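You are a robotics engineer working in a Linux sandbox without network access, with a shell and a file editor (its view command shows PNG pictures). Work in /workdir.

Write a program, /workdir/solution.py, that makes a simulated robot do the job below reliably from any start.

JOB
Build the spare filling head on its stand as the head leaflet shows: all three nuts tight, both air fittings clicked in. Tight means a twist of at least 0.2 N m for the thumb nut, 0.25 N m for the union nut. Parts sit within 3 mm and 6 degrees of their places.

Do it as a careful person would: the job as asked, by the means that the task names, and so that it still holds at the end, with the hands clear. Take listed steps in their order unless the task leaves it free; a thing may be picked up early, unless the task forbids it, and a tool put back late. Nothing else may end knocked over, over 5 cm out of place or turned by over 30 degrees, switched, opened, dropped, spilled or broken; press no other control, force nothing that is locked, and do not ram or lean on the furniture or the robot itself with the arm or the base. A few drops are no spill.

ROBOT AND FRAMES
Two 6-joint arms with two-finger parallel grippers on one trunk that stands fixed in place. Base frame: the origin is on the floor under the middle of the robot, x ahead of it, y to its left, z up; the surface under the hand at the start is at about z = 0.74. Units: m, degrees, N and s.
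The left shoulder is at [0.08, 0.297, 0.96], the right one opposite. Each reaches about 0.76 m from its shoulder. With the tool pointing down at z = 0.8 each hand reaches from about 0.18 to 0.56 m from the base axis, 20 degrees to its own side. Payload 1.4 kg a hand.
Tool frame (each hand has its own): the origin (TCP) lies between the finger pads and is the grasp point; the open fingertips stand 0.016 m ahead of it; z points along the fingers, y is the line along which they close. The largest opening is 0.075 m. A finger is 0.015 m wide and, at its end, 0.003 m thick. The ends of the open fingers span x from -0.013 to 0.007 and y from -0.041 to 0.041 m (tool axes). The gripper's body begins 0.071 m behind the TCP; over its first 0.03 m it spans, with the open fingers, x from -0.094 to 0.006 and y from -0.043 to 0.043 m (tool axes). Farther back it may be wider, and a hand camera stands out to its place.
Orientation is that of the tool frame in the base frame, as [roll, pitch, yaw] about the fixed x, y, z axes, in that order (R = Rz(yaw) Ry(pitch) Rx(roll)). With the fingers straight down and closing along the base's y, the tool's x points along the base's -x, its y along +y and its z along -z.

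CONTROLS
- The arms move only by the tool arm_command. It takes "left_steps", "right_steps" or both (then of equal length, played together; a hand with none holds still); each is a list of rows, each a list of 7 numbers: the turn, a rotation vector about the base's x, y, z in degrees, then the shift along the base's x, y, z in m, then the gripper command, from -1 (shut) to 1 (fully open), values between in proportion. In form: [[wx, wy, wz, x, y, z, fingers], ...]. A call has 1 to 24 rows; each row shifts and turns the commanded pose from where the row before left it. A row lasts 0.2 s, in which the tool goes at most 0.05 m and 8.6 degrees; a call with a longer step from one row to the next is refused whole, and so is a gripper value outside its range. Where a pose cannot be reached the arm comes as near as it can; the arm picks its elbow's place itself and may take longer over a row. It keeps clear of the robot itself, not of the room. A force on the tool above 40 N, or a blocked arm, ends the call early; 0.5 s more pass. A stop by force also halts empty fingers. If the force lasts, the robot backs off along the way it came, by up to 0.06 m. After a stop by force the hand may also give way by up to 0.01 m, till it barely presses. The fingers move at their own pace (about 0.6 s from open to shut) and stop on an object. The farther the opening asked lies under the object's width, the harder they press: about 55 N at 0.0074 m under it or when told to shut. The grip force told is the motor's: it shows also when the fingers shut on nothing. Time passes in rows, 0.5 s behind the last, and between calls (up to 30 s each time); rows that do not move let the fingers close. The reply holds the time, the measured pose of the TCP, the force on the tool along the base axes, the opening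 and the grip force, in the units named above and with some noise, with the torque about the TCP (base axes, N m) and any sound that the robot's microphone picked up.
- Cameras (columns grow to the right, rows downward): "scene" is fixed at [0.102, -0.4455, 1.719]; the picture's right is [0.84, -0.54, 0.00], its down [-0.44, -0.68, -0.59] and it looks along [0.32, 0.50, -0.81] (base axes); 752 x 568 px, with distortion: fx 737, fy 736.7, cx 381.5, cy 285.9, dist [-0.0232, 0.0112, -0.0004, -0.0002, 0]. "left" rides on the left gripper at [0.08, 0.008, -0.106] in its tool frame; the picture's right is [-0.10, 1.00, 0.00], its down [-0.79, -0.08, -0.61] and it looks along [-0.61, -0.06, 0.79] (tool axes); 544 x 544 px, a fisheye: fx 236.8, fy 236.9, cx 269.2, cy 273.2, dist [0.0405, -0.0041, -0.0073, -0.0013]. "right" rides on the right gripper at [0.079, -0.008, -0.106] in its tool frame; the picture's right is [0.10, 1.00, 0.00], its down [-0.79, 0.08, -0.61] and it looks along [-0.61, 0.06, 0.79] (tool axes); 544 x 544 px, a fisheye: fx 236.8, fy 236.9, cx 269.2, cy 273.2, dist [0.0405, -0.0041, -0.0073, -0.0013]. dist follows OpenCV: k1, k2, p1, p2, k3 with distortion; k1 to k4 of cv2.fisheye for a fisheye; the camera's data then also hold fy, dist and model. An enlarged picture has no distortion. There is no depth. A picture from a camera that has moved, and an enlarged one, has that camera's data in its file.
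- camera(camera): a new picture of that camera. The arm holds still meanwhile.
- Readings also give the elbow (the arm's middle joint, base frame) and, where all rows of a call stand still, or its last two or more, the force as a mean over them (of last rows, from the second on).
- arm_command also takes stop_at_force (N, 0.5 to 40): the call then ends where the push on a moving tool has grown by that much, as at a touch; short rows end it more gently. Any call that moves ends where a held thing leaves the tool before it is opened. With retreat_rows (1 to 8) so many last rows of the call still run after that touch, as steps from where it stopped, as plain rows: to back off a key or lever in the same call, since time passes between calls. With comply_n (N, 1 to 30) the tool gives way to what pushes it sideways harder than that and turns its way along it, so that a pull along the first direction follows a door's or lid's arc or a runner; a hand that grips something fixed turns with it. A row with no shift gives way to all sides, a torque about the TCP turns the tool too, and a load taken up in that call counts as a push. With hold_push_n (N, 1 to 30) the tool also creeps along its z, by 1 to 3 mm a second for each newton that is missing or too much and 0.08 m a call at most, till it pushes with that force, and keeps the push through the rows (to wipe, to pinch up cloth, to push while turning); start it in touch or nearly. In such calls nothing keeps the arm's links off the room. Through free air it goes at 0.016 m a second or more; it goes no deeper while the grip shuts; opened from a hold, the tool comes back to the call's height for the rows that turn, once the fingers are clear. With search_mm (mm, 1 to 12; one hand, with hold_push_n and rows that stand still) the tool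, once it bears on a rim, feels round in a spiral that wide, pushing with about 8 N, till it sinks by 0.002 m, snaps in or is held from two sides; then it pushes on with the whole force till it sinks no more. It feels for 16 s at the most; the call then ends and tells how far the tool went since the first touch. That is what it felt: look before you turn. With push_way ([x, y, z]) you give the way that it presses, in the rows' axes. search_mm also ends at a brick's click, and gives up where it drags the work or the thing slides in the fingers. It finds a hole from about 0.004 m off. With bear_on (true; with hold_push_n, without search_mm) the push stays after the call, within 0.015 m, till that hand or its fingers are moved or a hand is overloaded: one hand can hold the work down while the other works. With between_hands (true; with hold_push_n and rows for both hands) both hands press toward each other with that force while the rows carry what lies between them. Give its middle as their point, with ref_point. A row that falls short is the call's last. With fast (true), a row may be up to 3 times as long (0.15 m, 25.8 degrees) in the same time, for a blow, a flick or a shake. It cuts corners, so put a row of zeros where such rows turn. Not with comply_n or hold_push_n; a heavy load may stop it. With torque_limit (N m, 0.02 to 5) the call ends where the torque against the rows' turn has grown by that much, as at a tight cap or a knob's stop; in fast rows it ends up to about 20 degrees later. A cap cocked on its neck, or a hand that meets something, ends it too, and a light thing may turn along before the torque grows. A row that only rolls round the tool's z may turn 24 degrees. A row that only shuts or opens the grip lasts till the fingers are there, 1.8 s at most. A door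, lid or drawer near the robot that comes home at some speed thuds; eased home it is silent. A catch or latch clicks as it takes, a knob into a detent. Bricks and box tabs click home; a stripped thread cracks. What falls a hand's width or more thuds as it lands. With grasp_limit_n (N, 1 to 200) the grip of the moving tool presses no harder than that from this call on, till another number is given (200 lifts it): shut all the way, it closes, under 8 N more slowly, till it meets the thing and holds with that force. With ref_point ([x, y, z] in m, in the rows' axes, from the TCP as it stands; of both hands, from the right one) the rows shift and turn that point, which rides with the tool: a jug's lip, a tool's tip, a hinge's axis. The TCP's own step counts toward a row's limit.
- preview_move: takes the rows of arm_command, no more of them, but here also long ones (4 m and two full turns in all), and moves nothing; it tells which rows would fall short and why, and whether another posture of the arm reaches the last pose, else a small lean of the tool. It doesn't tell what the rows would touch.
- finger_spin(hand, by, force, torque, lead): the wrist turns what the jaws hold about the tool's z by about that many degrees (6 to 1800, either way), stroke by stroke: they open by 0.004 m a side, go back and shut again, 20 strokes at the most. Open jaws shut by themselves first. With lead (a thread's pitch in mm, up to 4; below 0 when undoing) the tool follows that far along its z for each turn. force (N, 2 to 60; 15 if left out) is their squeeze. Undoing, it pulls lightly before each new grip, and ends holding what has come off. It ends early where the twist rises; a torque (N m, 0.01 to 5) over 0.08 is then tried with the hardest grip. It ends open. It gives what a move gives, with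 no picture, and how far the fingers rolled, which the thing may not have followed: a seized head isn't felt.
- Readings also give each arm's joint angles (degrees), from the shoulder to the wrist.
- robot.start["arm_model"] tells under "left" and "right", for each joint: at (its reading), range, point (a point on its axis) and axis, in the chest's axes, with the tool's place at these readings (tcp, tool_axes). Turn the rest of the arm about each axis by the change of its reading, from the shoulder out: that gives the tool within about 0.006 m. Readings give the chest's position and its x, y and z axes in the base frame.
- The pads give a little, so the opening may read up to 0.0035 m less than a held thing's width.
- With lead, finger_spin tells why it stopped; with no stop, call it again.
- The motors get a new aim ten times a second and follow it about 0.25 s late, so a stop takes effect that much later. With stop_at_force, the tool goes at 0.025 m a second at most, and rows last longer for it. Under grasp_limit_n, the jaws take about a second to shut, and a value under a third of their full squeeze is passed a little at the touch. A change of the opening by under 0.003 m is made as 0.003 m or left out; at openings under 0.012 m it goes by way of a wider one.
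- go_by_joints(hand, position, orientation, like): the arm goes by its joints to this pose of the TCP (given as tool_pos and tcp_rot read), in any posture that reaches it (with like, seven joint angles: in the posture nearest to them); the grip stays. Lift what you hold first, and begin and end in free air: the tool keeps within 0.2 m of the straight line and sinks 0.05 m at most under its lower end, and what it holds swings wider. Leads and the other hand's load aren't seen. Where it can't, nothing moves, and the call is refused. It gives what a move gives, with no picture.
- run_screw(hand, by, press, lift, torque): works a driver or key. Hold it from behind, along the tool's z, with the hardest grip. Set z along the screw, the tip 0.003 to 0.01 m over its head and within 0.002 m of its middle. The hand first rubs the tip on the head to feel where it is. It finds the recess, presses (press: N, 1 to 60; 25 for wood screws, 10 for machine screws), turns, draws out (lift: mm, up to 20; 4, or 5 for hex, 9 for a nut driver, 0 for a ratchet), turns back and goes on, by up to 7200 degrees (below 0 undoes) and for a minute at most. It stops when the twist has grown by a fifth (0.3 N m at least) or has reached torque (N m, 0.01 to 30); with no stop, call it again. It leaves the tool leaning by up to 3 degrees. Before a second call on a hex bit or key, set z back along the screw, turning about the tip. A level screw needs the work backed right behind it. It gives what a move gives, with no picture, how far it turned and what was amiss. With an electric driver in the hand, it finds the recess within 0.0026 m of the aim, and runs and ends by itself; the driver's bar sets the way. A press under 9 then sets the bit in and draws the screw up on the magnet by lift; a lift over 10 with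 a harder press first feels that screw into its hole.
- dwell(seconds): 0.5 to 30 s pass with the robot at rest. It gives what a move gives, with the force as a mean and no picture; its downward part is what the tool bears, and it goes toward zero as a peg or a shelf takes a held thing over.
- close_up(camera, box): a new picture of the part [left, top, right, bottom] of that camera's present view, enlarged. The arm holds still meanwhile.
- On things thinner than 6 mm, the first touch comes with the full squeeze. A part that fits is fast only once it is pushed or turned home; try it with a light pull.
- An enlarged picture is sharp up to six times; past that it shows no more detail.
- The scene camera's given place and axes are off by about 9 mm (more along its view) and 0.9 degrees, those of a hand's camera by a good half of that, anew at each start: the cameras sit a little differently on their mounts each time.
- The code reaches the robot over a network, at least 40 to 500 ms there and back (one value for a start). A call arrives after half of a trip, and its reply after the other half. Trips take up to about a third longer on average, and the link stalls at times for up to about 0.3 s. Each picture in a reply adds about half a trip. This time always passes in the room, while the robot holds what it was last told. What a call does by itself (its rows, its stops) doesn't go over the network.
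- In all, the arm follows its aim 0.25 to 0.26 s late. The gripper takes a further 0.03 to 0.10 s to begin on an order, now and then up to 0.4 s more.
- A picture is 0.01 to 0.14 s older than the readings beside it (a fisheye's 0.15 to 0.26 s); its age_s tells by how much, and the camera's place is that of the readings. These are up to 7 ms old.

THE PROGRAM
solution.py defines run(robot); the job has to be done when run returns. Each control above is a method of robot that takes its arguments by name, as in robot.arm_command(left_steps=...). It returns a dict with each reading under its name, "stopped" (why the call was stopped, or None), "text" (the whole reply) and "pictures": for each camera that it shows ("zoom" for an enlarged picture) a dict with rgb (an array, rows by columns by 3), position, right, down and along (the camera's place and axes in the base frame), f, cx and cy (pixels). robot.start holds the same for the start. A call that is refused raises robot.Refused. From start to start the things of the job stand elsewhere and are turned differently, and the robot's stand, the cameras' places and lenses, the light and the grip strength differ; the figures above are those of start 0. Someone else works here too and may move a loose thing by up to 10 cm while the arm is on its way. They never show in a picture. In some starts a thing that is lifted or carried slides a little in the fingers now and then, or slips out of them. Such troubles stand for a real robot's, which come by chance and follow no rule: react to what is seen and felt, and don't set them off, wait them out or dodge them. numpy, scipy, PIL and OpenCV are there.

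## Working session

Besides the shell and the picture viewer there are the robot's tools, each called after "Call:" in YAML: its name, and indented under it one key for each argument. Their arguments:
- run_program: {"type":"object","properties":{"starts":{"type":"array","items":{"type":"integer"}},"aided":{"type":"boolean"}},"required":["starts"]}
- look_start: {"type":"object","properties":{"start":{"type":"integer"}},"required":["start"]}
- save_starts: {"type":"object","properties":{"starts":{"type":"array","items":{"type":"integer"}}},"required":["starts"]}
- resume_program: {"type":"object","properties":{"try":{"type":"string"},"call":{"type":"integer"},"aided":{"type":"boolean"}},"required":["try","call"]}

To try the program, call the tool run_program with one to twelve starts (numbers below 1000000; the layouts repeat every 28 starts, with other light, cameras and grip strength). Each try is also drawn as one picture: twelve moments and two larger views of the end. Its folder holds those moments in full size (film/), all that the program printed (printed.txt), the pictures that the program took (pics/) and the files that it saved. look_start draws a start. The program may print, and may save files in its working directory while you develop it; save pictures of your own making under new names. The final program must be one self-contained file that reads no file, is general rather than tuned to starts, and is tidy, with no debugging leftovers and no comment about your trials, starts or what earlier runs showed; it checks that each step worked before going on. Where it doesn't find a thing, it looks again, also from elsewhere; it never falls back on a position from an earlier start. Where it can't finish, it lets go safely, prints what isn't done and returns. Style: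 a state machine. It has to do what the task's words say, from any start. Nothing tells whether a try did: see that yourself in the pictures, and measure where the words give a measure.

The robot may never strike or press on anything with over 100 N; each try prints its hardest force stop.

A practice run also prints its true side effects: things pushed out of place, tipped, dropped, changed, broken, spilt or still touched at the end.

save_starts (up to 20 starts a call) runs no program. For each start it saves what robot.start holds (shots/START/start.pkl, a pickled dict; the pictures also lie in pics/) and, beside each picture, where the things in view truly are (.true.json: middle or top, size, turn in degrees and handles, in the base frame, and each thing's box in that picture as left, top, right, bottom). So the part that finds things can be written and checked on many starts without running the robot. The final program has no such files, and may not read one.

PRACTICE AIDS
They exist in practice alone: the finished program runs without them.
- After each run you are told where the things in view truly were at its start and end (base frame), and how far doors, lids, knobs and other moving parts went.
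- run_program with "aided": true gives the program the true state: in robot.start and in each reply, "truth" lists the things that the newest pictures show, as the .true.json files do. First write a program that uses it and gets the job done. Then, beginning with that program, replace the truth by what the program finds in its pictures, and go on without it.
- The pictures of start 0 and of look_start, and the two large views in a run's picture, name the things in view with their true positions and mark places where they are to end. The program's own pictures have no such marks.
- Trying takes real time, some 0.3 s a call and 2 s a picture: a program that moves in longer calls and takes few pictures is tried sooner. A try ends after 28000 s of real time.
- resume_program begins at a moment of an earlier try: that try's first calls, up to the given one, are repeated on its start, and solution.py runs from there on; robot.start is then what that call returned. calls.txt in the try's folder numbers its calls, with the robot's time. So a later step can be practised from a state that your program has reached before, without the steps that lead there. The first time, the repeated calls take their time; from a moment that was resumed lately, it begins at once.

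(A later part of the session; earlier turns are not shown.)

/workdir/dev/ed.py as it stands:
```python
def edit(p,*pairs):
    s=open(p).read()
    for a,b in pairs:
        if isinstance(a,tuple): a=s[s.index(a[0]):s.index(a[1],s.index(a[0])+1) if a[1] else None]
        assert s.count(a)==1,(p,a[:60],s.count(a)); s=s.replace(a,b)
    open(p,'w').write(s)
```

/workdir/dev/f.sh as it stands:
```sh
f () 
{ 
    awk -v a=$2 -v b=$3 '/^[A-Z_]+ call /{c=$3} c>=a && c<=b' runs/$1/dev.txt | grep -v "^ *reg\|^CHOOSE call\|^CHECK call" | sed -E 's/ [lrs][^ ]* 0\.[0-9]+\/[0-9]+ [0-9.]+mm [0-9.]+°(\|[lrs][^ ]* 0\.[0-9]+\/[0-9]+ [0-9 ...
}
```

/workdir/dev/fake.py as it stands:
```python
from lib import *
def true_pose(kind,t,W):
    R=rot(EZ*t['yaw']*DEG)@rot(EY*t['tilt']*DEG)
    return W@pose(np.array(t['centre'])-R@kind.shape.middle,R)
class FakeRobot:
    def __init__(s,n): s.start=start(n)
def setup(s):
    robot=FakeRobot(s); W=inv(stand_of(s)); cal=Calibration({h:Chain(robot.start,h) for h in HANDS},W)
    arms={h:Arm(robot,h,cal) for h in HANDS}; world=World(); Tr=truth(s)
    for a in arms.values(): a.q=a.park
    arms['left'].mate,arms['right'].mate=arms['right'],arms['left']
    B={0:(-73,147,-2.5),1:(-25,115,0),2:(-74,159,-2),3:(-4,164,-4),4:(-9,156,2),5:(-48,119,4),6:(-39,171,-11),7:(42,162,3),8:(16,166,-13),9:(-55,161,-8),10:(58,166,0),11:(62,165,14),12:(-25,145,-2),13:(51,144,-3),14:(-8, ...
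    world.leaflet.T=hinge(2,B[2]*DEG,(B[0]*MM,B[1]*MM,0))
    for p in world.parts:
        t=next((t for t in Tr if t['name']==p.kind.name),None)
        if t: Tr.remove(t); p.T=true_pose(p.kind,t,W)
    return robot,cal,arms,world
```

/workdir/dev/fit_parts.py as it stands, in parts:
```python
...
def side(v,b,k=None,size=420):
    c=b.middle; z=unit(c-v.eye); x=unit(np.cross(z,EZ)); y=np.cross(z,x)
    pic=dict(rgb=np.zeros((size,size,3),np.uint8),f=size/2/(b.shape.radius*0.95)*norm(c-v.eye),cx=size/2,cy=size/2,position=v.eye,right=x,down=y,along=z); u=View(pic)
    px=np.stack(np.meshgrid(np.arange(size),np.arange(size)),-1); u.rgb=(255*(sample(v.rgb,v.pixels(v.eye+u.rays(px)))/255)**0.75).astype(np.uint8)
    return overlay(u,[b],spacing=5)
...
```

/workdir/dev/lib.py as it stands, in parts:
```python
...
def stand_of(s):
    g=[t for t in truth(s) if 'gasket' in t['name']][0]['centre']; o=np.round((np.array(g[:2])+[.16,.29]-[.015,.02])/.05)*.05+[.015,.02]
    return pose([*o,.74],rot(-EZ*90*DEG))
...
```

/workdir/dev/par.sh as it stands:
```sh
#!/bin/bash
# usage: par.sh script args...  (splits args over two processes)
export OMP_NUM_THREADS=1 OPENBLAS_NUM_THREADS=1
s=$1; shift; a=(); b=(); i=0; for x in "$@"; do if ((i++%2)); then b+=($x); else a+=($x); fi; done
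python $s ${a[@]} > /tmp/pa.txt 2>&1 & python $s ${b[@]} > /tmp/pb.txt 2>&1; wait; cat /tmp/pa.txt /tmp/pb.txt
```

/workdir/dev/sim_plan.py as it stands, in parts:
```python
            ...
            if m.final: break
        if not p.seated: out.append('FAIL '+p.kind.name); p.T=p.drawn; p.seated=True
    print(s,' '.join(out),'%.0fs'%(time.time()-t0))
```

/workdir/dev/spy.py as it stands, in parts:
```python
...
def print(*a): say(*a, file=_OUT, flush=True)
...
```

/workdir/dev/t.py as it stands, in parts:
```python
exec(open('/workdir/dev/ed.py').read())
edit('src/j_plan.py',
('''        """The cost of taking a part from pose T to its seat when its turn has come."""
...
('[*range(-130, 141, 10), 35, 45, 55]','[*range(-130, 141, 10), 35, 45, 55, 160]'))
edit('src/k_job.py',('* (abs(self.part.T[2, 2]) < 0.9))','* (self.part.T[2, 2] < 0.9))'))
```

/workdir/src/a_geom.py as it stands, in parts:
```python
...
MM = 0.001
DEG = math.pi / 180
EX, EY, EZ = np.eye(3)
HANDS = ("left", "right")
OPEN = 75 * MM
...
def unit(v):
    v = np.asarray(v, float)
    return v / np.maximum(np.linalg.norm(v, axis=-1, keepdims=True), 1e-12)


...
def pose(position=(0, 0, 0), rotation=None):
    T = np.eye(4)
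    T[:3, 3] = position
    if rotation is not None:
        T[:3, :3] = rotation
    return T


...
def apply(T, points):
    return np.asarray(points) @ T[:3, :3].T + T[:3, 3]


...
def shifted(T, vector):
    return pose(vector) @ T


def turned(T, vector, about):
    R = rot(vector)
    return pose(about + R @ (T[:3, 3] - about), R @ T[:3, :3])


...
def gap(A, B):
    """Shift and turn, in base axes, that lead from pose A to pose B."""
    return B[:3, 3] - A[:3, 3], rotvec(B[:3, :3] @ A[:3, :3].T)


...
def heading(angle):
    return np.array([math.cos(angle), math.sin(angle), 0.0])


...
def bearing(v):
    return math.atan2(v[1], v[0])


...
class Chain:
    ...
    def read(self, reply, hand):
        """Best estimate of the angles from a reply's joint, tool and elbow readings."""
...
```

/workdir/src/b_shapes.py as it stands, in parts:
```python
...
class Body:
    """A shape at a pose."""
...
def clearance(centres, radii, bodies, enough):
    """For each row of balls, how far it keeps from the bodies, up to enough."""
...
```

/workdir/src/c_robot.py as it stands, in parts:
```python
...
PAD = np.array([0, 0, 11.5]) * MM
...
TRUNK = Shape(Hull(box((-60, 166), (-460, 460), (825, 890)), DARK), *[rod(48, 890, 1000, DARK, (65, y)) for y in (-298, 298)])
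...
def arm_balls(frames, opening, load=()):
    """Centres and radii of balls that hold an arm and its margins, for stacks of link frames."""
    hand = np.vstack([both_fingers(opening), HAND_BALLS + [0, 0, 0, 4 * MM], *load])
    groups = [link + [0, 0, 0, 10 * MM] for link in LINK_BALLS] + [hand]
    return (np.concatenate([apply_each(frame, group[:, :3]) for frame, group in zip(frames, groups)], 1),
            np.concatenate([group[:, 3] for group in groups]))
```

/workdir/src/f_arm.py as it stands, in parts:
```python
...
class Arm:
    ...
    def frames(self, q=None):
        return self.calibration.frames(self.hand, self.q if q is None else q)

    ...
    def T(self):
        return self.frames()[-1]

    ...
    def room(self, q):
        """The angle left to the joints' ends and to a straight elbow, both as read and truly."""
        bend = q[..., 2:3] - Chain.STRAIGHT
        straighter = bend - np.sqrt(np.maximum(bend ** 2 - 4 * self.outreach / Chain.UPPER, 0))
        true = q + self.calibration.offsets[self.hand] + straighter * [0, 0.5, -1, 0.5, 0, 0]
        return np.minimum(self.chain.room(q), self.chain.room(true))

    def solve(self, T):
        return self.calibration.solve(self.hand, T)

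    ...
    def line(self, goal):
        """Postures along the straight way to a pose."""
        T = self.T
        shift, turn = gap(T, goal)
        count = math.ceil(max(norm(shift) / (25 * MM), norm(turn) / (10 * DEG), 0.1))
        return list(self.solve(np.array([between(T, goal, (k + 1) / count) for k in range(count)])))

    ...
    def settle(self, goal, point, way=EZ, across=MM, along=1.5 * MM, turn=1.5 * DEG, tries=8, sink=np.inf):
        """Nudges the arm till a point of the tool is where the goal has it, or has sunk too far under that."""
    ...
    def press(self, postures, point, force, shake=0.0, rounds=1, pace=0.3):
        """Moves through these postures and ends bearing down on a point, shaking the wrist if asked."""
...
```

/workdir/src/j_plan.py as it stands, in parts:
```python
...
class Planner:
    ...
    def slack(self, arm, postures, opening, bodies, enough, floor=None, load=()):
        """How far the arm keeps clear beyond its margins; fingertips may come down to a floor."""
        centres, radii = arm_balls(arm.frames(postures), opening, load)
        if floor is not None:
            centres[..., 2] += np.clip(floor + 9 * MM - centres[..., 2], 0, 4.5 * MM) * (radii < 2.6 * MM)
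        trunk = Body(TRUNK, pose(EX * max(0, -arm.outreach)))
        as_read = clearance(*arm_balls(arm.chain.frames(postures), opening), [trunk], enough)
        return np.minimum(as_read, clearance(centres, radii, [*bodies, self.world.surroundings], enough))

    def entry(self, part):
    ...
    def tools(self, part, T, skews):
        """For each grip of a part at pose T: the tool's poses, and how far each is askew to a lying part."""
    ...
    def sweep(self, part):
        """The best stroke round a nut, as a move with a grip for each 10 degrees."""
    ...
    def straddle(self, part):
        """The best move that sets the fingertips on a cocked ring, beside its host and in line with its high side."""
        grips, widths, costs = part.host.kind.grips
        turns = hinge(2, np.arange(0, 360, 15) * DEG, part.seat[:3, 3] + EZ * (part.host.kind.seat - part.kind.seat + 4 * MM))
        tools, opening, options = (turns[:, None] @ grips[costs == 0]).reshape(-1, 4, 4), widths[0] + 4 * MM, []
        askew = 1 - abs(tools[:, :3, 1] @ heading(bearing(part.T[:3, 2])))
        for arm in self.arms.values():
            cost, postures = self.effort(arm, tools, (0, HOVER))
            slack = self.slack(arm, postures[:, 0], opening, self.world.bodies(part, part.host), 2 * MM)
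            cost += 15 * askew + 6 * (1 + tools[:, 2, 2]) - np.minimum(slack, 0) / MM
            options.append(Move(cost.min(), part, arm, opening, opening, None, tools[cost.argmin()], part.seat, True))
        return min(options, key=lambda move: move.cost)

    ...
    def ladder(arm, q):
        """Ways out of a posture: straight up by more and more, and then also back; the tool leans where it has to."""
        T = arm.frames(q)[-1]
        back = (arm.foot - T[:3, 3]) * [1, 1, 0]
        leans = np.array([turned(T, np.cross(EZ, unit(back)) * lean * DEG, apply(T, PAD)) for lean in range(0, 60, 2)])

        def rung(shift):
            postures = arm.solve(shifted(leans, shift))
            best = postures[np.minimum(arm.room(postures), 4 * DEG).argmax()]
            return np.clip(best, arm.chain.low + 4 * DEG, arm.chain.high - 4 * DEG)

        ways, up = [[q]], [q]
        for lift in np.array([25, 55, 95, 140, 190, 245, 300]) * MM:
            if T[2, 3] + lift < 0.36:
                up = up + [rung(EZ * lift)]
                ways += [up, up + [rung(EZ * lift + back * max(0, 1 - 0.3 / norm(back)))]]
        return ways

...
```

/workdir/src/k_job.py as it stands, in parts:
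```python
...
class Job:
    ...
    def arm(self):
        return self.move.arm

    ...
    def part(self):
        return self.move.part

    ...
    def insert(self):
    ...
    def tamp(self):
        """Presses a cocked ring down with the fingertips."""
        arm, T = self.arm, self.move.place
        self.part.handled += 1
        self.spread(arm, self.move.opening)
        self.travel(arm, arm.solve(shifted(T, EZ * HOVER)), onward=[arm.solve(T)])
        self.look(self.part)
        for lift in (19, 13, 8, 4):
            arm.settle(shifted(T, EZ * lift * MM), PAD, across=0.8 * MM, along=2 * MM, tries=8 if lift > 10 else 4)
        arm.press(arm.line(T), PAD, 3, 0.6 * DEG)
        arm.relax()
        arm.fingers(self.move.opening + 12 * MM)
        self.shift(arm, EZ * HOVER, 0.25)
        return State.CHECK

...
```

```bash
cd /workdir; python - <<'E'
exec(open('/workdir/dev/ed.py').read())
edit('dev/fake.py',("    arms={h:Arm","    off=float(os.environ.get('OFF',0)); cal.base=W@pose(EX*off*4.4*MM)\n    for h in HANDS: cal.offsets[h][3]=off*DEG\n    arms={h:Arm"))
edit('dev/sim_plan.py',("        if not p.seated: out","        if p.kind.thread and p.seated: m=P.sweep(p); out.append('[%s%d t%.0f]'%(m.arm.hand[0],len(m.grip),np.degrees(np.arccos(-m.grip[0][2,2]))))\n        if not p.seated: out"))
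E
head -5 dev/lib.py; python - <<'E'
import sys; sys.path.insert(0,'/workdir/dev')
from lib import *
print([(s,stand_of(s)[:2,3].round(3).tolist()) for s in range(20)])
E
OFF=5.5 dev/par.sh dev/sim_plan.py 8 0 3 5; OFF=-5 dev/par.sh dev/sim_plan.py 0 1 2 7
```

```text
import sys,pickle,glob,json,time,os
sys.path[:0]=['/workdir/dev']
for _f in sorted(glob.glob('/workdir/src/*.py')): exec(compile(open(_f).read(),_f,'exec'))
from plot import panel,grid
np.set_printoptions(precision=2,suppress=True,linewidth=220)
[(0, [0.515, 0.12]), (1, [0.465, 0.12]), (2, [0.515, 0.02]), (3, [0.465, 0.12]), (4, [0.465, 0.27]), (5, [0.515, 0.12]), (6, [0.515, -0.03]), (7, [0.465, 0.07]), (8, [0.515, 0.12]), (9, [0.515, 0.02]), (10, [0.515, 0.02]), (11, [0.515, 0.17]), (12, [0.465, 0.12]), (13, [0.515, 0.22]), (14, [0.515, -0.03]), (15, [0.515, 0.02]), (16, [0.565, 0.07]), (17, [0.465, -0.03]), (18, [0.465, 0.07]), (19, [0.565, 0.07])]
8 ~liner:l20/20(0.3) ~fitting:l39/39(7.8) buffer:l20/20(0.6) buffer:r30/30(1.1) dish:r35/35(0.9) plate:r50/50(3.1) nut:l37/40(2.3) [l18 t10] nut:l44/40(1.9) [l12 t30] body:r40/40(0.4) liner:l30/30(0.3) stem:l30/30(0.5) gasket:l30/30(1.2) spring:l30/30(0.7) cylinder:r40/40(0.5) nut:r45/45(0.7) [l14 t20] eye:l20/20(0.2) gripper:l40/40(0.6) fitting:r36/55(2.3) 31s
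3 buffer:l20/20(0.4) buffer:r20/20(0.4) dish:r40/40(1.0) plate:l20/20(1.9) nut:l10/10(0.1) [l17 t10] nut:r20/20(0.0) [l16 t20] body:r35/35(0.3) liner:l35/35(0.4) stem:l30/30(0.1) gasket:l30/30(1.3) spring:l35/35(0.8) cylinder:r35/35(0.2) nut:r35/35(0.4) [l18 t10] eye:l20/20(0.2) gripper:l40/40(0.6) ~fitting:l39/39(3.6) fitting:r36/55(1.9) 32s
0 buffer:l20/20(0.4) buffer:l40/40(1.9) dish:r35/35(1.2) plate:l10/10(1.1) nut:l20/20(0.1) [l18 t10] nut:l30/30(0.1) [l12 t30] body:r40/40(0.4) liner:l30/30(0.3) stem:l30/30(0.2) gasket:l30/30(1.3) spring:r40/40(1.0) cylinder:r40/40(0.4) nut:r45/45(0.7) [l14 t20] eye:l20/20(0.2) gripper:l20/20(0.6) fitting:l41/50(2.8) 27s
5 buffer:l20/20(0.4) buffer:r30/30(0.5) ~dish:r50/50(2.5) dish:l20/20(0.7) plate:l20/20(1.7) nut:l30/30(0.2) [l18 t10] nut:r30/30(0.1) [l12 t30] body:r40/40(0.6) liner:l55/55(1.4) stem:l30/30(0.1) gasket:l30/30(1.3) spring:r40/40(1.0) cylinder:r40/40(0.6) nut:l30/30(0.2) [l14 t20] eye:l20/20(0.2) gripper:l30/30(1.0) ~fitting:l31/31(6.9) fitting:r36/55(1.8) 33s
0 buffer:l20/20(0.4) buffer:l40/40(1.9) dish:r50/50(2.2) plate:l30/30(1.9) nut:l20/20(0.1) [l18 t10] nut:l30/30(0.1) [l10 t35] body:r45/45(0.6) liner:l30/30(0.3) stem:l30/30(0.3) gasket:l30/30(1.3) spring:l35/35(1.0) cylinder:r45/45(0.6) nut:r45/45(0.8) [l12 t30] eye:l20/20(0.2) gripper:l30/30(1.0) fitting:l41/50(2.7) 24s
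2 ~fitting:l29/29(3.7) buffer:l30/30(0.5) buffer:r20/20(0.4) dish:r20/20(0.8) plate:l40/40(2.0) nut:l30/30(0.3) [l15 t20] nut:r20/20(0.0) [r12 t20] body:r35/35(0.5) liner:l40/40(0.6) stem:r40/40(0.4) gasket:r30/30(1.7) spring:r30/30(0.8) cylinder:r35/35(0.3) nut:r35/35(0.3) [r9 t35] eye:l30/30(0.3) gripper:l40/40(0.5) fitting:r31/60(2.1) 23s
1 ~nut:l30/30(0.4) ~fitting:l49/49(7.3)!1!2 buffer:l10/10(1.0) buffer:l20/20(1.4) dish:r45/45(1.9) plate:l20/20(1.5) nut:l20/20(0.0) [l18 t10] nut:r20/20(0.1) [l12 t20] body:l35/35(0.2) liner:l30/30(0.5) stem:l20/20(0.6) gasket:l20/20(1.3) spring:l20/20(0.6) cylinder:l30/30(0.1) nut:l30/30(0.3) [l16 t20] eye:l10/10(0.5) gripper:l30/30(1.1) fitting:r31/60(2.2) 34s
7 ~nut:l30/30(0.1) buffer:l20/20(0.4) buffer:r20/20(0.4) dish:r20/20(0.5) plate:l20/20(1.4) nut:l35/35(0.4) [l18 t10] nut:r20/20(0.0) [r15 t20] body:r30/30(0.3) liner:l30/30(0.3) stem:l30/30(0.3) gasket:l30/30(1.3) spring:r35/35(0.9) cylinder:r30/30(0.1) nut:l30/30(0.2) [l13 t20] eye:l35/35(0.5) gripper:l30/30(0.8) ~fitting:l10/10(7.1) fitting:l30/30(0.1) 32s
```

```bash
cd /workdir; python - <<'E'
exec(open('/workdir/dev/ed.py').read())
edit('src/j_plan.py',
('''        trunk = Body(TRUNK, pose(EX * max(0, -arm.outreach)))
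        as_read = clearance(*arm_balls(arm.chain.frames(postures), opening), [trunk], enough)
        return np.minimum(as_read, clearance(centres, radii, [*bodies, self.world.surroundings], enough))
''','''        free = clearance(centres, radii, [*bodies, self.world.surroundings], enough)
        return np.minimum(free, arm.off_trunk(postures, opening, enough))
'''),
('''apply(T, PAD)) for lean in range(0, 60, 2)])''','''apply(T, PAD)) for lean in angles])'''),
('''        leans = np.array([turned(T, np.cross(EZ, unit(back)) * lean * DEG,''','''        angles = np.arange(-42, 60, 3) * DEG
        leans = np.array([turned(T, np.cross(EZ, unit(back)) * lean,'''),
('''            best = postures[np.minimum(arm.room(postures), 4 * DEG).argmax()]
''','''            ease = np.minimum(arm.room(postures) / (4 * DEG), arm.off_trunk(postures, OPEN, 10 * MM) / (10 * MM))
            best = postures[(ease - abs(angles)).argmax()]
'''))
edit('src/f_arm.py',('''    def solve(self, T):
''','''    def off_trunk(self, postures, opening, enough):
        """How far the arm keeps from the robot's trunk, both as read and truly."""
        trunk = Body(TRUNK, pose(EX * max(0, -self.outreach)))
        return clearance(*arm_balls(self.chain.frames(postures), opening), [trunk], enough)

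    def solve(self, T):
'''))
E
OFF=5.5 dev/par.sh dev/sim_plan.py 16 19; OFF=-5 dev/par.sh dev/sim_plan.py 16 19 1 17
```

```text
16 ~liner:l30/30(0.8) buffer:l45/45(1.0) buffer:r30/30(0.6) dish:r35/35(2.0) ~plate:l45/45(3.8) plate:l30/30(0.8) nut:l30/30(0.2) [l13 t20] nut:r30/30(0.1) [r11 t35] body:r45/45(0.6) liner:l40/40(0.6) stem:l40/40(0.4) gasket:l40/40(1.5) spring:l35/35(0.8) cylinder:r40/40(0.5) nut:r45/45(0.7) [l11 t40] ~eye:l3/3(3.2) eye:r33/60(2.1) gripper:l35/35(0.7) fitting:l36/55(2.1) 17s
19 ~fitting:l39/39(9.7) buffer:l20/20(0.4) buffer:l40/40(0.8) dish:r45/45(1.3) plate:l30/30(1.0) ~nut:r20/20(0.1) nut:l20/20(0.0) [l13 t20] nut:r30/30(0.2) [r11 t35] body:r50/50(1.1) liner:l55/55(1.3) stem:l40/40(0.4) gasket:l40/40(1.5) spring:l35/35(0.8) cylinder:r40/40(0.5) nut:r45/45(0.7) [l11 t40] eye:l30/30(0.3) ~gripper:l30/30(1.3) gripper:l40/40(0.7) fitting:r31/60(2.2) 16s
16 ~liner:l30/30(1.0) buffer:l50/50(2.9) buffer:r35/35(0.6) dish:r50/50(2.4) ~plate:r10/10(2.9) plate:l35/35(1.2) nut:l30/30(0.3) [l11 t30] nut:r35/35(0.2) [r8 t40] body:r45/45(0.8) liner:l45/45(0.8) stem:l45/45(0.6) gasket:l40/40(1.6) spring:l40/40(1.0) cylinder:r45/45(0.6) nut:r50/50(1.0) [l8 t60] ~eye:l3/3(3.3) eye:r33/60(2.2) gripper:l35/35(0.7) fitting:l36/55(2.2) 15s
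1 ~nut:l30/30(0.4) ~fitting:l49/49(7.3)!1!2 buffer:l10/10(1.0) buffer:l20/20(1.4) dish:r45/45(1.9) plate:l20/20(1.5) nut:l20/20(0.0) [l18 t10] nut:r20/20(0.1) [l12 t20] body:l35/35(0.2) liner:l30/30(0.5) stem:l20/20(0.6) gasket:l20/20(1.3) spring:l20/20(0.6) cylinder:l30/30(0.1) nut:l30/30(0.3) [l16 t20] eye:l10/10(0.5) gripper:l30/30(1.1) fitting:r31/60(2.2) 26s
19 ~gripper:l40/40(1.2) ~fitting:l39/39(9.7) buffer:l30/30(0.5) buffer:l45/45(1.0) dish:r45/45(1.5) plate:l35/35(1.1) ~nut:r20/20(0.2) nut:l30/30(0.1) [l11 t30] nut:r35/35(0.4) [r8 t40] body:r60/60(1.5) liner:l60/60(2.1) stem:l45/45(0.6) gasket:l40/40(2.0) spring:l40/40(1.0) cylinder:r45/45(0.6) nut:r50/50(1.0) [l8 t60] eye:l35/35(0.5) gripper:l35/35(0.8) fitting:l31/60(2.0) 15s
17 ~nut:r19/20(0.7) ~fitting:l29/29(4.9) buffer:l10/10(2.0) buffer:l40/40(1.3) dish:r20/20(0.7) plate:l30/30(1.3) nut:l20/20(0.0) [l17 t10] nut:r20/20(0.1) [r18 t10] body:r20/20(0.3) liner:l40/40(0.6) stem:l40/40(0.9) gasket:r20/20(1.7) spring:r20/20(0.6) cylinder:r20/20(0.0) nut:r30/30(0.2) [r15 t20] eye:r35/35(0.3) gripper:l30/30(0.9) fitting:l31/60(1.8) 27s
```

```bash
cd /workdir; for r in 032_start28 032_start42; do grep -n "^TAMP" runs/$r/dev.txt; done; grep -c "^TAMP" runs/032*/dev.txt; awk '/^TAMP/{p=12} p-->0' runs/032_start28/dev.txt runs/032_start42/dev.txt | grep -v "^CH[EO].* call\|^CHECK:" | cut -c1-200; grep -h "checked.*gasket" runs/032*/dev.txt | cut -c1-200
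```

```text
381:TAMP call 813 t 1683.3 cpu 118
392:TAMP call 845 t 1731.5 cpu 120
403:TAMP call 864 t 1763.9 cpu 122
403:TAMP call 857 t 1565.0 cpu 116
414:TAMP call 881 t 1600.2 cpu 118
runs/032_start28/dev.txt:3
runs/032_start34/dev.txt:0
runs/032_start36/dev.txt:0
runs/032_start37/dev.txt:0
runs/032_start38/dev.txt:0
runs/032_start41/dev.txt:0
runs/032_start42/dev.txt:2
runs/032_start45/dev.txt:0
TAMP call 813 t 1683.3 cpu 118
   settle left False [ -1.82   0.62 -14.65] -> [-0.76  0.63  1.2 ] [-0.43  0.35  0.08] 14.3s
   settle left False [-0.76  0.63 -4.8 ] -> [-0.61 -0.1  -2.76] [-0.59  0.09  0.02] 10.8s
   settle left True [-0.61 -0.1  -7.76] -> [-0.43 -0.12  0.55] [-0.74  0.05 -0.  ] 2.1s
   settle left True [-0.43 -0.12 -3.45] -> [ 0.66 -0.05 -0.69] [-0.62  0.15 -0.09] 5.4s
   press [3] [0.6] F [-2.6, 1.7, 6.2] [ 34.9   -2.21 138.57]
   fingers [0.06] 56.7 0.1
  checked #74 valve gasket sup 0.66 0.95/647 off [0.11 0.72 5.35] [13.05 -0.01  0.  ] true-est [1.5 0.2 0.2] tilt 13 yaw -37 foot 122
TAMP call 845 t 1731.5 cpu 120
   settle left True [ 0.    0.34 -7.19] -> [ 0.14 -0.76  0.11] [ 0.05  0.01 -0.  ] 4.6s
   settle left True [ 0.14 -0.76 -5.89] -> [-0.18 -0.72  0.07] [-0.06  0.13  0.04] 2.1s
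   settle left True [-0.18 -0.72 -4.93] -> [-0.01 -0.57 -1.34] [-0.19 -0.09  0.04] 2.7s
   settle left False [-0.01 -0.57 -5.34] -> [ 0.51 -0.78 -3.49] [-0.22 -0.31 -0.15] 6.2s
   press [3] [0.6] F [-0.8, -0.1, 5.0] [ 33.41   0.49 134.98]
   fingers [0.06] 56.4 0.1
  checked #75 valve gasket sup 0.59 0.86/460 off [0.43 0.48 5.62] [12.74  0.86 -0.  ] true-est [ 1.2  0.5 -0.1] tilt 13 yaw -37 foot 122
TAMP call 864 t 1763.9 cpu 122
   settle left True [ 1.41  1.22 -3.93] -> [-0.23  0.19 -0.33] [0.49 0.8  0.22] 9.9s
   settle left True [-0.23  0.19 -6.33] -> [0.54 0.46 0.35] [ 0.2  -0.06  0.09] 4.9s
   settle left True [ 0.54  0.46 -4.65] -> [ 0.13 -0.48 -0.95] [-0.14  0.03  0.16] 3.5s
   settle left False [ 0.13 -0.48 -4.95] -> [ 1.03 -2.46  1.13] [-0.47  0.29 -0.23] 5.4s
   press [3] [0.6] F [0.2, 1.4, 6.7] [ 33.63  -1.13 134.74]
   fingers [0.06] 56.7 0.1
  checked #76 valve gasket sup 0.61 0.85/443 off [0.87 0.35 5.43] [13.67 -4.03 -0.  ] true-est [ 0.9 -0.4  0.1] tilt 15 yaw -35 foot 122
REACH call 889 t 1802.2 cpu 125 valve gasket right final cost 3.6T tilt 35
TAMP call 857 t 1565.0 cpu 116
   settle right True [-1.53  2.1  -2.17] -> [-0.16 -0.42  0.99] [0.29 0.45 0.17] 3.5s
   settle right True [-0.16 -0.42 -5.01] -> [ 0.43  0.06 -0.64] [ 0.25  0.6  -0.16] 6.5s
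   settle right False [ 0.43  0.06 -5.64] -> [-0.51 -0.08 -2.64] [ 0.33  0.32 -0.39] 5.5s
   settle right False [-0.51 -0.08 -6.64] -> [ 0.86 -0.72  0.2 ] [ 0.18  0.21 -0.25] 5.5s
   press [3] [0.6] F [1.9, 1.0, 1.5] [ 37.03   1.62 139.36]
   fingers [0.06] 56.8 0.0
  checked #80 valve gasket sup 0.66 0.90/425 off [-0.08 -0.02  4.35] [ 0.94 10.28  0.  ] true-est [0.3 0.  0.2] tilt 10 yaw -65 foot 122
TAMP call 881 t 1600.2 cpu 118
   settle right True [ 1.    0.46 -5.03] -> [-0.46  0.2   0.06] [0.84 0.05 0.08] 3.5s
   settle right False [-0.46  0.2  -5.94] -> [ 0.04 -0.1   2.82] [0.61 0.47 0.07] 10.2s
   settle right False [ 0.04 -0.1  -2.18] -> [-0.34  0.15  3.19] [ 0.9   0.14 -0.01] 4.5s
   settle right True [-0.34  0.15 -0.81] -> [-0.34  0.15 -0.81] [ 0.9   0.14 -0.01] 0.0s
   press [3] [0.6] F [4.9, 1.7, 1.5] [ 34.19  -1.27 135.07]
   fingers [0.06] 56.8 0.0
  checked #81 valve gasket sup 0.59 0.87/434 off [-0.37 -0.28 -0.3 ] [0.01 0.02 0.  ] true-est [ 0.   0.2 -0.2] tilt 0 yaw -66 foot 124
REACH call 904 t 1633.9 cpu 120 valve spring right final cost 0.6 tilt 30
  eye_on #82 True sup 0.54 0.66/588 [-2.2   0.65 -2.18] [ 0.25 -0.13  0.25] true-est [ 2.2 -0.3  2.4] tilt 0 yaw -164 foot 0
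  checked #73 valve gasket sup 0.58 0.89/573 off [0.61 0.28 5.01] [  1.08 -13.38  -0.  ] true-est [1.6 0.2 0.6] tilt 13 yaw -37 foot 122
  checked #74 valve gasket sup 0.66 0.95/647 off [0.11 0.72 5.35] [13.05 -0.01  0.  ] true-est [1.5 0.2 0.2] tilt 13 yaw -37 foot 122
  checked #75 valve gasket sup 0.59 0.86/460 off [0.43 0.48 5.62] [12.74  0.86 -0.  ] true-est [ 1.2  0.5 -0.1] tilt 13 yaw -37 foot 122
  checked #76 valve gasket sup 0.61 0.85/443 off [0.87 0.35 5.43] [13.67 -4.03 -0.  ] true-est [ 0.9 -0.4  0.1] tilt 15 yaw -35 foot 122
  checked #79 valve gasket sup 0.52 0.81/519 off [ 0.25  1.41 -0.94] [-1.29 -0.31 -0.  ] true-est [ 1.4 -0.1  0.4] tilt 0 yaw -34 foot 124
  checked #76 valve gasket sup 0.61 0.82/362 off [ 0.19 -0.63 -0.18] [ 0.01 -0.24  0.  ] true-est [ 0.3 -0.1 -0.3] tilt 0 yaw -67 foot 124
  checked #79 valve gasket sup 0.63 0.89/370 off [ 0.13 -0.49 -0.42] [ 0.54  0.07 -0.  ] true-est [ 0.1 -1.5 -0.1] tilt 0 yaw -45 foot 124
  checked #68 valve gasket sup 0.59 0.87/371 off [ 0.05  0.52 -0.25] [-0.24  0.39  0.  ] true-est [ 0.4 -1.  -0.3] tilt 0 yaw -64 foot 124
  checked #72 valve gasket sup 0.54 0.83/372 off [-0.5   0.27 -0.34] [-0.16  0.08  0.  ] true-est [ 0.4  0.3 -0.2] tilt 0 yaw -79 foot 124
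  checked #73 valve gasket sup 0.63 0.92/522 off [-0.06 -0.19 -0.58] [-0.34  0.19  0.  ] true-est [ 0.7 -0.6  0.1] tilt 0 yaw -47 foot 124
  checked #79 valve gasket sup 0.64 0.93/355 off [0.16 0.34 4.55] [10.13  2.48  0.  ] true-est [ 0.4  0.1 -0. ] tilt 11 yaw -68 foot 123
  checked #80 valve gasket sup 0.66 0.90/425 off [-0.08 -0.02  4.35] [ 0.94 10.28  0.  ] true-est [0.3 0.  0.2] tilt 10 yaw -65 foot 122
  checked #81 valve gasket sup 0.59 0.87/434 off [-0.37 -0.28 -0.3 ] [0.01 0.02 0.  ] true-est [ 0.   0.2 -0.2] tilt 0 yaw -66 foot 124
  checked #73 valve gasket sup 0.70 1.01/696 off [ 0.2  -0.23 -0.37] [-0.04 -0.29 -0.  ] true-est [ 0.5 -0.6 -0.1] tilt 0 yaw -102 foot 124
```

```bash
cd /workdir; python - <<'E'
exec(open('/workdir/dev/ed.py').read())
edit('src/j_plan.py',
('beside its host and in line with its high side."""','beside its host and halfway up its slope."""'),
('widths[0] + 4 * MM, []','widths[0] + 3.2 * MM, []'),
('askew = 1 - abs(tools[:, :3, 1] @ heading(bearing(part.T[:3, 2])))','askew = (tools[:, :3, 1] @ heading(bearing(part.T[:3, 2]))) ** 4'),
('cost += 15 * askew + 6','cost += 5 * askew + 6'))
edit('src/k_job.py',
('''        for lift in (19, 13, 8, 4):
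            arm.settle(shifted(T, EZ * lift * MM), PAD, across=0.8 * MM, along=2 * MM, tries=8 if lift > 10 else 4)
        arm.press(arm.line(T), PAD, 3, 0.6 * DEG)
''','''        for lift in (19, 13, 8):
            arm.settle(shifted(T, EZ * lift * MM), PAD, across=0.7 * MM, along=2 * MM)
        for force, shake in ((4, 0), (9, 0.6 * DEG), (15, 1.6 * DEG)):
            if gap(T, arm.T)[0][2] > MM:
                arm.press(arm.line(T), PAD, force, shake)
'''))
E
. dev/f.sh; f 032_start36 780 905 250 | grep -v "settle" | cut -c1-220;  f 032_start36 1310 1330 | grep -v settle
```

```text
REACH call 781 t 1309.7 cpu 83 nozzle liner left final cost 0.3 tilt 30
  eye_on #58 True sup 0.76 0.94/231 [-1.57  0.38  2.54] [-0.04 -0.71  0.08] true-est [ 0.1 -1.6 -3. ] tilt 0 yaw 0 foot 0
GRASP call 787 t 1324.0 cpu 84
  eye_on #59 True sup 0.65 0.91/237 [ 1.8  -2.26 -0.17] [-0.18 -0.09 -0.  ] true-est [-1.7  0.7 -2.9] tilt 0 yaw 0 foot 0
   fingers [  0 200] 40.0 58.6
CARRY call 794 t 1333.8 cpu 84
INSERT call 795 t 1337.9 cpu 84
  measure #60 sup 0.49 0.67/519 moved [-0.92  0.94 -0.03] [-0.15  1.5  -0.33] off [-3.4  -2.   96.83] [-0.92  1.9  -0.  ] true-est [ 0.6 -0.8 -0.3] tilt 2 yaw 45 foot 128
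  measure #61 sup 0.59 0.77/448 moved [ 0.9 -0.1  0.6] [ 0.17  0.07 -0.12] off [-0.02 -2.46 75.52] [-0.75  0.34  0.  ] true-est [ 0.6 -1.2 -0. ] tilt 1 yaw 45 foot 108
  measure #62 sup 0.50 0.68/463 moved [ 1.04 -0.6  -0.06] [-0.09 -0.04 -0.06] off [ 0.72 -0.47 79.22] [-0.11 -0.03 -0.  ] true-est [ 0.2 -0.6 -0.7] tilt 0 yaw 45 foot 112
  measure #63 sup 0.52 0.68/465 moved [-1.02  0.53  0.42] [ 0.06 -0.01  0.06] off [-0.95  1.49 80.01] [0.27 0.28 0.  ] true-est [ 0.6 -0.2 -0.5] tilt 1 yaw 45 foot 112
  measure #64 sup 0.46 0.63/465 moved [ 0.25 -0.17 -0.11] [-0.07  0.04  0.01] off [ 0.87  0.8  80.  ] [ 0.06 -0.12 -0.  ] true-est [ 0.1 -0.7 -0.5] tilt 1 yaw 45 foot 112
   press [1] [0.] F [-1.7, 1.5, 0.1] off [-0.35 -2.23 65.62] [-1.4   0.57  0.  ] true-est [ 0.7 -0.   0.9] tilt 1 yaw 45 foot 99
   press [2] [0.] F [1.1, -0.4, 8.2] off [ 0.32 -2.01 -1.95] [-0.47  0.25 -0.  ] true-est [-0.7 -0.4  1.5] tilt 0 yaw 45 foot 33
RELEASE call 833 t 1379.9 cpu 88
   fingers [0.05] 52.0 0.1
CHECK: the nozzle liner is 72.1 mm and 0 degrees off
  checked #65 nozzle liner sup 0.61 0.70/153 off [-0.02  0.33 72.1 ] [-0.02  0.4  -0.  ] true-est [ -0.5  -2.3 -72.6] tilt 0 yaw 45 foot 33
REACH call 838 t 1383.6 cpu 89 nozzle liner left final cost 0.3 tilt 30
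  eye_on #66 False sup 0.29 0.19/231 [-0.87 -1.74  1.27] [-1.44 -0.88 -0.05] true-est [ -0.5  -2.3 -72.6] tilt 0 yaw 45 foot 33
REACH: the nozzle liner is not where it seemed to be
RECOVER call 844 t 1395.8 cpu 90
SEEK call 847 t 1409.1 cpu 90
  checked #67 nozzle liner sup 0.48 0.65/511 off [-0.92 -0.21 -0.51] [-0.13  0.29  0.  ] true-est [ 0.5 -1.9  0. ] tilt 0 yaw 45 foot 33
REACH call 853 t 1418.6 cpu 92 valve stem left final cost 0.2 tilt 20
  eye_on #68 True sup 0.61 0.82/302 [-1.79  0.86 -0.01] [-0.17  0.07  0.1 ] true-est [ 1.8 -0.7  0. ] tilt 0 yaw 29 foot 0
GRASP call 857 t 1423.7 cpu 93
  eye_on #69 True sup 0.65 0.83/307 [ 0.13 -0.07  0.17] [ 0.06  0.05 -0.  ] true-est [ 1.7 -0.6 -0.2] tilt 0 yaw 29 foot 0
   fingers [  0 200] 8.8 59.0
CARRY call 863 t 1432.6 cpu 93
INSERT call 865 t 1440.0 cpu 93
  measure #70 sup 0.47 0.59/545 moved [-2.73 -2.56 -0.98] [ 0.02 -0.44  0.13] off [-3.09 -3.21 87.34] [-0.42 -0.27 -0.  ] true-est [ 0.6 -2.2  0.2] tilt 0 yaw -5 foot 142
  measure #71 sup 0.58 0.66/298 moved [1.47 1.62 1.31] [ 0.88 -0.18  0.01] off [ 1.57  2.48 30.61] [ 0.7  -0.05 -0.  ] true-est [ 0.7 -1.9  0.9] tilt 1 yaw -5 foot 86
  measure #72 sup 0.57 0.67/287 moved [-0.14  0.3   0.12] [0.07 0.09 0.  ] off [ 0.4   1.82 30.6 ] [0.7  0.35 0.  ] true-est [ 0.6 -1.2  0.9] tilt 1 yaw -5 foot 85
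   press [1] [0.] F [-1.2, 0.7, -0.1] off [-0.5  -1.64 18.69] [-0.59  0.9  -0.  ] true-est [ 0.  -0.9  1.8] tilt 2 yaw -5 foot 75
   press [2] [0.] F [6.2, -3.6, 1.0] off [-2.26  0.29  0.02] [-0.12 -0.1  -0.  ] true-est [ 1.6 -2.4  0.5] tilt 1 yaw -5 foot 54
RELEASE call 885 t 1461.6 cpu 96
   fingers [0.02] 20.8 0.0
  checked #73 valve stem sup 0.63 0.73/120 off [-1.37 -2.75  0.33] [-1.62  0.48 -0.  ] true-est [ 0.2 -0.7  0.2] tilt 1 yaw -5 foot 54
REACH call 890 t 1465.7 cpu 98 valve gasket left final cost 0.9 tilt 20
  eye_on #74 True sup 0.62 0.89/413 [ 3.44 -0.47  1.37] [-0.73  0.47 -0.03] true-est [-3.3  0.2 -1.9] tilt 0 yaw -100 foot 8
GRASP call 896 t 1478.6 cpu 99
  eye_on #75 True sup 0.59 0.87/388 [0.34 0.36 0.36] [ 0.08 -0.17  0.  ] true-est [-3.6 -0.2 -2.2] tilt 0 yaw -100 foot 8
   fingers [  0 200] 2.7 58.7
SET_DOWN call 1311 t 2115.6 cpu 172
  eye_on #118 False sup 0.33 0.33/225 [ 2.09 11.76 -3.09] [1.48 0.93 1.29] true-est [0.8 3.9 0.7] tilt 98 yaw -46 foot 27
   press [1.5] [] F [-1.8, 0.8, 3.1] off [ 386.64 -123.28 -105.18] [-74.02  51.94  -0.  ] true-est [0.6 4.1 0.5] tilt 97 yaw -50 foot -2
RELEASE call 1313 t 2119.8 cpu 172
   fingers [0.03] 33.0 0.0
REACH call 1316 t 2124.6 cpu 174 black air fitting right final cost 2.7 tilt 70
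  eye_on #119 True sup 0.15 0.40/281 [  0.37   9.55 -10.72] [-0.37  0.24  2.12] true-est [ 1.2 -5.7 10.8] tilt 91 yaw -77 foot -2
GRASP call 1320 t 2131.0 cpu 175
  eye_on blind
   fingers [  0 200] 22.7 59.1
GRASP: the fingers are 22 mm apart on the black air fitting
```

```bash
cd /workdir; grep "checked.*spring" runs/029*/dev.txt runs/03[012]*/dev.txt | sed 's/runs\///; s/\/dev.txt:  checked//; s/valve spring//' | cut -c1-170; cat dev/final.py; python dev/final.py 032
```

```text
029_start1 #76  sup 0.55 0.65/529 off [-0.87 -1.31  0.17] [-0.72  0.63 -0.  ] true-est [ 0.1 -1.2 -0. ] tilt 0 yaw 167 foot 114
029_start1 #80  sup 0.58 0.68/368 off [-0.58 -1.36 -0.  ] [-0.68  0.26 -0.  ] true-est [ 0.9 -1.1  0.2] tilt 0 yaw 167 foot 114
029_start11 #93  sup 0.52 0.63/523 off [-0.39 -0.22 -0.21] [ 0.2  -0.61  0.  ] true-est [ 0.9 -0.9  0.4] tilt 0 yaw 142 foot 114
029_start15 #79  sup 0.41 0.52/399 off [-0.11 -0.08 26.51] [-2.15  0.97  0.  ] true-est [  0.2  -2.3 -17.3] tilt 1 yaw 53 foot 122
029_start15 #83  sup 0.54 0.64/477 off [-0.17 -1.03 -0.15] [ 0.46 -0.71  0.  ] true-est [ 0.6 -0.8  0.3] tilt 1 yaw 51 foot 113
029_start16 #91  sup 0.56 0.65/500 off [-1.61 -0.77  0.06] [-1.72  1.02  0.  ] true-est [ 0.3 -0.6  0.1] tilt 0 yaw -126 foot 114
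029_start16 #97  sup 0.49 0.59/517 off [-0.24 -0.61  0.04] [-1.76  1.    0.  ] true-est [-0.1 -0.8  0.1] tilt 0 yaw -111 foot 114
029_start2 #87  sup 0.56 0.68/526 off [ 0.66  1.13 -0.24] [-0.44  0.05  0.  ] true-est [ 0.5 -1.   0.4] tilt 0 yaw 173 foot 114
029_start7 #85  sup 0.55 0.63/462 off [ 0.22 -0.   -0.45] [-0.04 -0.38  0.  ] true-est [ 0.9 -0.6  0.6] tilt 0 yaw -33 foot 114
030_start2 #16  sup 0.26 0.32/132 NOT SEEN
030_start2 #17  sup 0.55 0.66/428 off [ 1.04  2.07 -0.19] [-0.67 -0.14  0.  ] true-est [ 0.2 -1.   0.3] tilt 1 yaw 175 foot 114
030_start2 #19  sup 0.55 0.66/396 off [ 1.63  1.49 -0.07] [-0.75 -0.07 -0.  ] true-est [ 0.6 -0.4  0.2] tilt 0 yaw 175 foot 114
031_start2 #12  sup 0.59 0.69/509 off [-0.74  0.85 -0.39] [-0.19  0.73 -0.  ] true-est [ 0.8 -0.6  0.5] tilt 0 yaw 172 foot 114
032_start28 #94  sup 0.52 0.60/237 off [-1.06  1.38 -1.9 ] [-1.76 -0.4  -0.  ] true-est [ 2.5 -2.1  2.1] tilt 0 yaw -125 foot 114
032_start34 #83  sup 0.46 0.57/612 off [ 2.22  1.52 -0.19] [ 0.79 -1.56  0.  ] true-est [ 0.9 -0.7  0.3] tilt 1 yaw 75 foot 113
032_start34 #87  sup 0.53 0.62/517 off [-0.52 -0.12 -0.16] [ 0.1  -0.26 -0.  ] true-est [ 0.3 -1.2  0.3] tilt 1 yaw 78 foot 113
032_start36 #86  sup 0.54 0.64/363 off [-0.92  0.06 -0.29] [-0.4  -0.81  0.  ] true-est [ 0.2 -1.7  0.4] tilt 1 yaw 98 foot 113
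032_start37 #77  sup 0.54 0.63/389 off [ 0.62 -1.03  0.13] [-1.37 -0.32 -0.  ] true-est [ 0.2 -0.   0. ] tilt 0 yaw -57 foot 114
032_start38 #81  sup 0.57 0.66/346 off [ 0.25 -1.79 -0.47] [-0.85  0.36 -0.  ] true-est [ 0.6 -0.1  0.6] tilt 0 yaw -36 foot 114
032_start41 #81  sup 0.47 0.58/601 off [ 1.63 -1.66 -0.39] [-1.28 -0.34  0.  ] true-est [ 0.8 -1.   0.5] tilt 0 yaw -62 foot 114
032_start42 #88  sup 0.54 0.62/387 off [ 0.09  0.05 -0.1 ] [-1.06 -0.21 -0.  ] true-est [-0.2 -0.3  0.3] tilt 0 yaw -171 foot 114
032_start45 #81  sup 0.55 0.65/326 off [-1.13 -1.24 -0.08] [-0.19  0.04  0.  ] true-est [-0.1 -1.2  0.2] tilt 0 yaw 117 foot 114
import sys,re,glob,numpy as np
for d in sorted(sum((glob.glob(f'/workdir/runs/{n}_start*') for n in sys.argv[1:]),[])):
    out=[]
    for l in open(d+'/dev.txt'):
        m=re.match(r'  checked #\d+ ([a-z ]+) sup \S+ (\S+)/\d+ off \[(.*?)\] \[(.*?)\](?: true-est \[(.*?)\] tilt (\S+))?',l)
        if m:
            o=np.array(m.group(3).split(),float); e=np.array((m.group(5) or '0 0 0').split(),float)
            if np.linalg.norm(e)>20: e*=0
            t=o+e; out.append('%s %.0f:%.1f/%.1f(%.1f)'%(m.group(1).split()[-1][:4],float(m.group(2))*100,np.hypot(*t[:2]),t[2],o[2]))
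    print(d.split('/')[-1],' '.join(out))
032_start28 buff 95:0.1/-0.0(-0.1) buff 86:1.1/0.0(0.0) dish 86:1.4/-0.0(-0.0) plat 82:1.0/-0.3(-0.4) nut 94:0.1/7.1(6.6) nut 100:0.2/0.1(-0.6) nut 100:0.0/7.1(7.0) nut 107:0.2/0.0(-0.6) body 61:1.0/-0.7(-0.4) line 75:0.6/-0.5(-0.7) stem 66:2.0/0.5(-0.3) gask 89:2.3/5.6(5.0) gask 95:1.9/5.5(5.3) gask 86:1.9/5.5(5.6) gask 85:1.8/5.5(5.4) gask 81:2.1/-0.5(-0.9) spri 60:1.6/0.2(-1.9) cyli 59:1.6/0.0(-0.7) nut 61:1.9/4.5(4.2) nut 62:1.9/0.5(0.5) eye 75:1.6/0.0(-0.4) grip 52:0.9/0.3(0.1) fitt 76:1.7/-0.3(0.0) fitt 61:1.6/-0.8(0.0)
032_start34 buff 101:0.1/0.0(-0.4) buff 100:1.0/-0.0(-0.1) dish 90:1.0/-0.1(0.1) plat 84:1.0/-0.3(-0.3) nut 97:0.1/7.1(7.1) nut 97:0.2/0.0(-0.3) nut 100:0.1/7.1(7.4) nut 99:0.1/0.0(-0.3) body 61:1.6/-0.7(-0.1) line 71:0.7/-0.5(-0.5) stem 76:1.7/0.5(0.3) gask 82:0.9/-0.5(-0.2) spri 57:3.2/0.1(-0.2) spri 62:1.3/0.1(-0.2) cyli 71:1.6/0.0(-0.3) nut 63:1.5/4.5(4.6) nut 69:1.9/0.5(1.0) eye 93:0.3/0.1(-0.2) grip 56:1.2/0.3(0.3) fitt 73:0.4/-0.3(0.0) fitt 73:1.7/-0.8(0.0)
032_start36 buff 122:1.2/-0.0(-1.6) buff 101:0.2/0.0(-0.7) dish 77:1.1/-0.0(-0.1) plat 79:0.0/-0.3(-0.7) nut 87:0.0/7.1(6.9) nut 87:0.1/0.0(-0.5) nut 80:0.1/7.1(6.7) nut 102:0.1/6.0(6.2) nut 117:0.1/0.1(0.1) body 58:2.0/-0.7(-0.4) line 70:0.3/72.1(72.1) line 65:2.2/-0.5(-0.5) stem 73:3.6/0.5(0.3) gask 89:2.0/-0.5(-0.4) spri 64:1.8/0.1(-0.3) cyli 75:2.1/0.0(-0.3) nut 65:0.7/4.5(4.5) nut 67:0.8/0.4(2.1) eye 84:0.9/0.1(-0.4) grip 53:0.6/0.3(-0.2) fitt 79:0.5/-0.3(0.0) fitt 77:0.7/-0.8(0.0)
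032_start37 buff 98:0.8/-0.0(-0.2) buff 104:0.9/0.0(-0.3) dish 85:0.9/0.0(-0.5) plat 79:0.0/-0.3(-0.0) nut 113:0.1/7.1(7.3) nut 113:0.1/0.1(-0.3) nut 106:0.1/7.0(7.6) nut 115:0.2/0.0(-0.1) body 54:1.3/-0.7(-0.2) line 71:0.9/-0.5(-0.1) stem 76:0.9/0.5(0.4) gask 87:0.7/-0.6(-0.2) spri 63:1.3/0.1(0.1) cyli 74:0.7/0.1(-0.1) nut 61:0.7/4.5(4.9) nut 82:0.8/0.5(2.0) eye 93:0.3/0.1(-0.1) grip 62:1.6/0.3(0.6) fitt 76:0.3/-0.3(0.0) fitt 65:0.8/-0.8(0.0)
032_start38 buff 104:0.8/0.0(-0.6) buff 102:0.9/-0.0(-0.2) dish 84:0.0/-0.0(0.2) plat 92:1.0/-0.3(-0.2) nut 105:0.1/7.0(7.1) nut 114:0.2/0.0(-0.6) nut 99:0.1/7.0(7.1) nut 103:0.1/0.0(-0.2) body 65:0.7/-0.7(-0.2) line 67:0.4/-0.5(-0.3) stem 77:0.2/0.5(0.1) gask 83:0.6/-0.5(-0.3) spri 66:2.1/0.1(-0.5) cyli 74:0.9/0.0(-0.4) nut 63:0.3/4.5(4.7) nut 85:0.4/0.4(1.6) eye 93:0.5/0.0(-0.2) grip 53:0.3/0.3(0.2) fitt 75:0.6/-0.3(0.0) fitt 55:0.5/-0.8(0.0)
032_start41 buff 99:0.9/0.0(-0.3) buff 99:0.0/0.0(-0.7) dish 109:1.1/-0.0(-0.2) plat 81:1.0/-0.3(-0.5) nut 104:0.1/7.0(6.8) nut 101:0.3/0.1(-0.4) nut 106:0.1/7.1(6.8) nut 108:0.3/0.1(-0.9) body 72:1.5/-0.7(-0.4) line 78:1.1/-0.5(-0.7) stem 81:1.6/0.5(-0.0) gask 92:1.0/-0.5(-0.6) spri 58:3.6/0.1(-0.4) cyli 71:2.0/0.0(-0.5) nut 66:1.5/4.5(4.3) nut 71:1.1/0.5(-0.3) eye 93:0.7/0.1(-0.2) grip 55:0.9/0.3(0.3) fitt 72:0.5/-0.3(0.0) fitt 71:1.6/-0.8(0.0)
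032_start42 buff 85:1.3/0.0(-0.4) buff 109:1.1/-0.0(-0.5) dish 88:0.1/-0.0(-0.1) plat 76:1.1/-0.3(-0.2) nut 100:0.1/7.1(7.2) nut 90:0.2/0.1(-0.3) nut 99:0.1/7.0(7.3) nut 103:0.1/0.0(-0.3) body 59:0.4/-0.7(-0.5) line 66:1.3/-0.5(-0.6) stem 85:1.0/0.5(0.1) gask 93:0.7/4.5(4.5) gask 90:0.2/4.5(4.3) gask 87:0.4/-0.5(-0.3) spri 62:0.3/0.2(-0.1) cyli 64:0.2/-0.0(-0.4) nut 66:0.5/4.5(4.4) nut 62:0.4/0.5(0.2) eye 97:1.0/0.0(-0.1) grip 56:0.7/0.3(0.3) fitt 74:0.4/-0.3(0.0) fitt 75:0.6/-0.8(0.0)
032_start45 buff 107:1.1/-0.0(-0.6) buff 96:1.0/0.0(-0.2) dish 86:0.9/0.0(0.2) plat 87:0.1/-0.4(-0.4) nut 116:0.1/7.1(7.2) nut 108:0.3/0.1(-1.1) nut 87:0.1/7.1(7.2) nut 92:0.0/0.0(-0.4) body 57:1.1/-0.7(-0.8) line 81:3.2/-0.5(-0.9) stem 69:1.5/0.5(0.1) gask 101:1.1/-0.5(-0.4) spri 65:2.7/0.1(-0.1) cyli 73:1.0/-0.0(-0.5) nut 63:1.6/4.5(4.5) nut 57:1.5/0.5(2.2) eye 93:0.8/0.1(-0.3) grip 65:1.0/0.3(-0.1) fitt 88:0.6/-0.3(0.0) fitt 63:1.6/-0.8(0.0)
```

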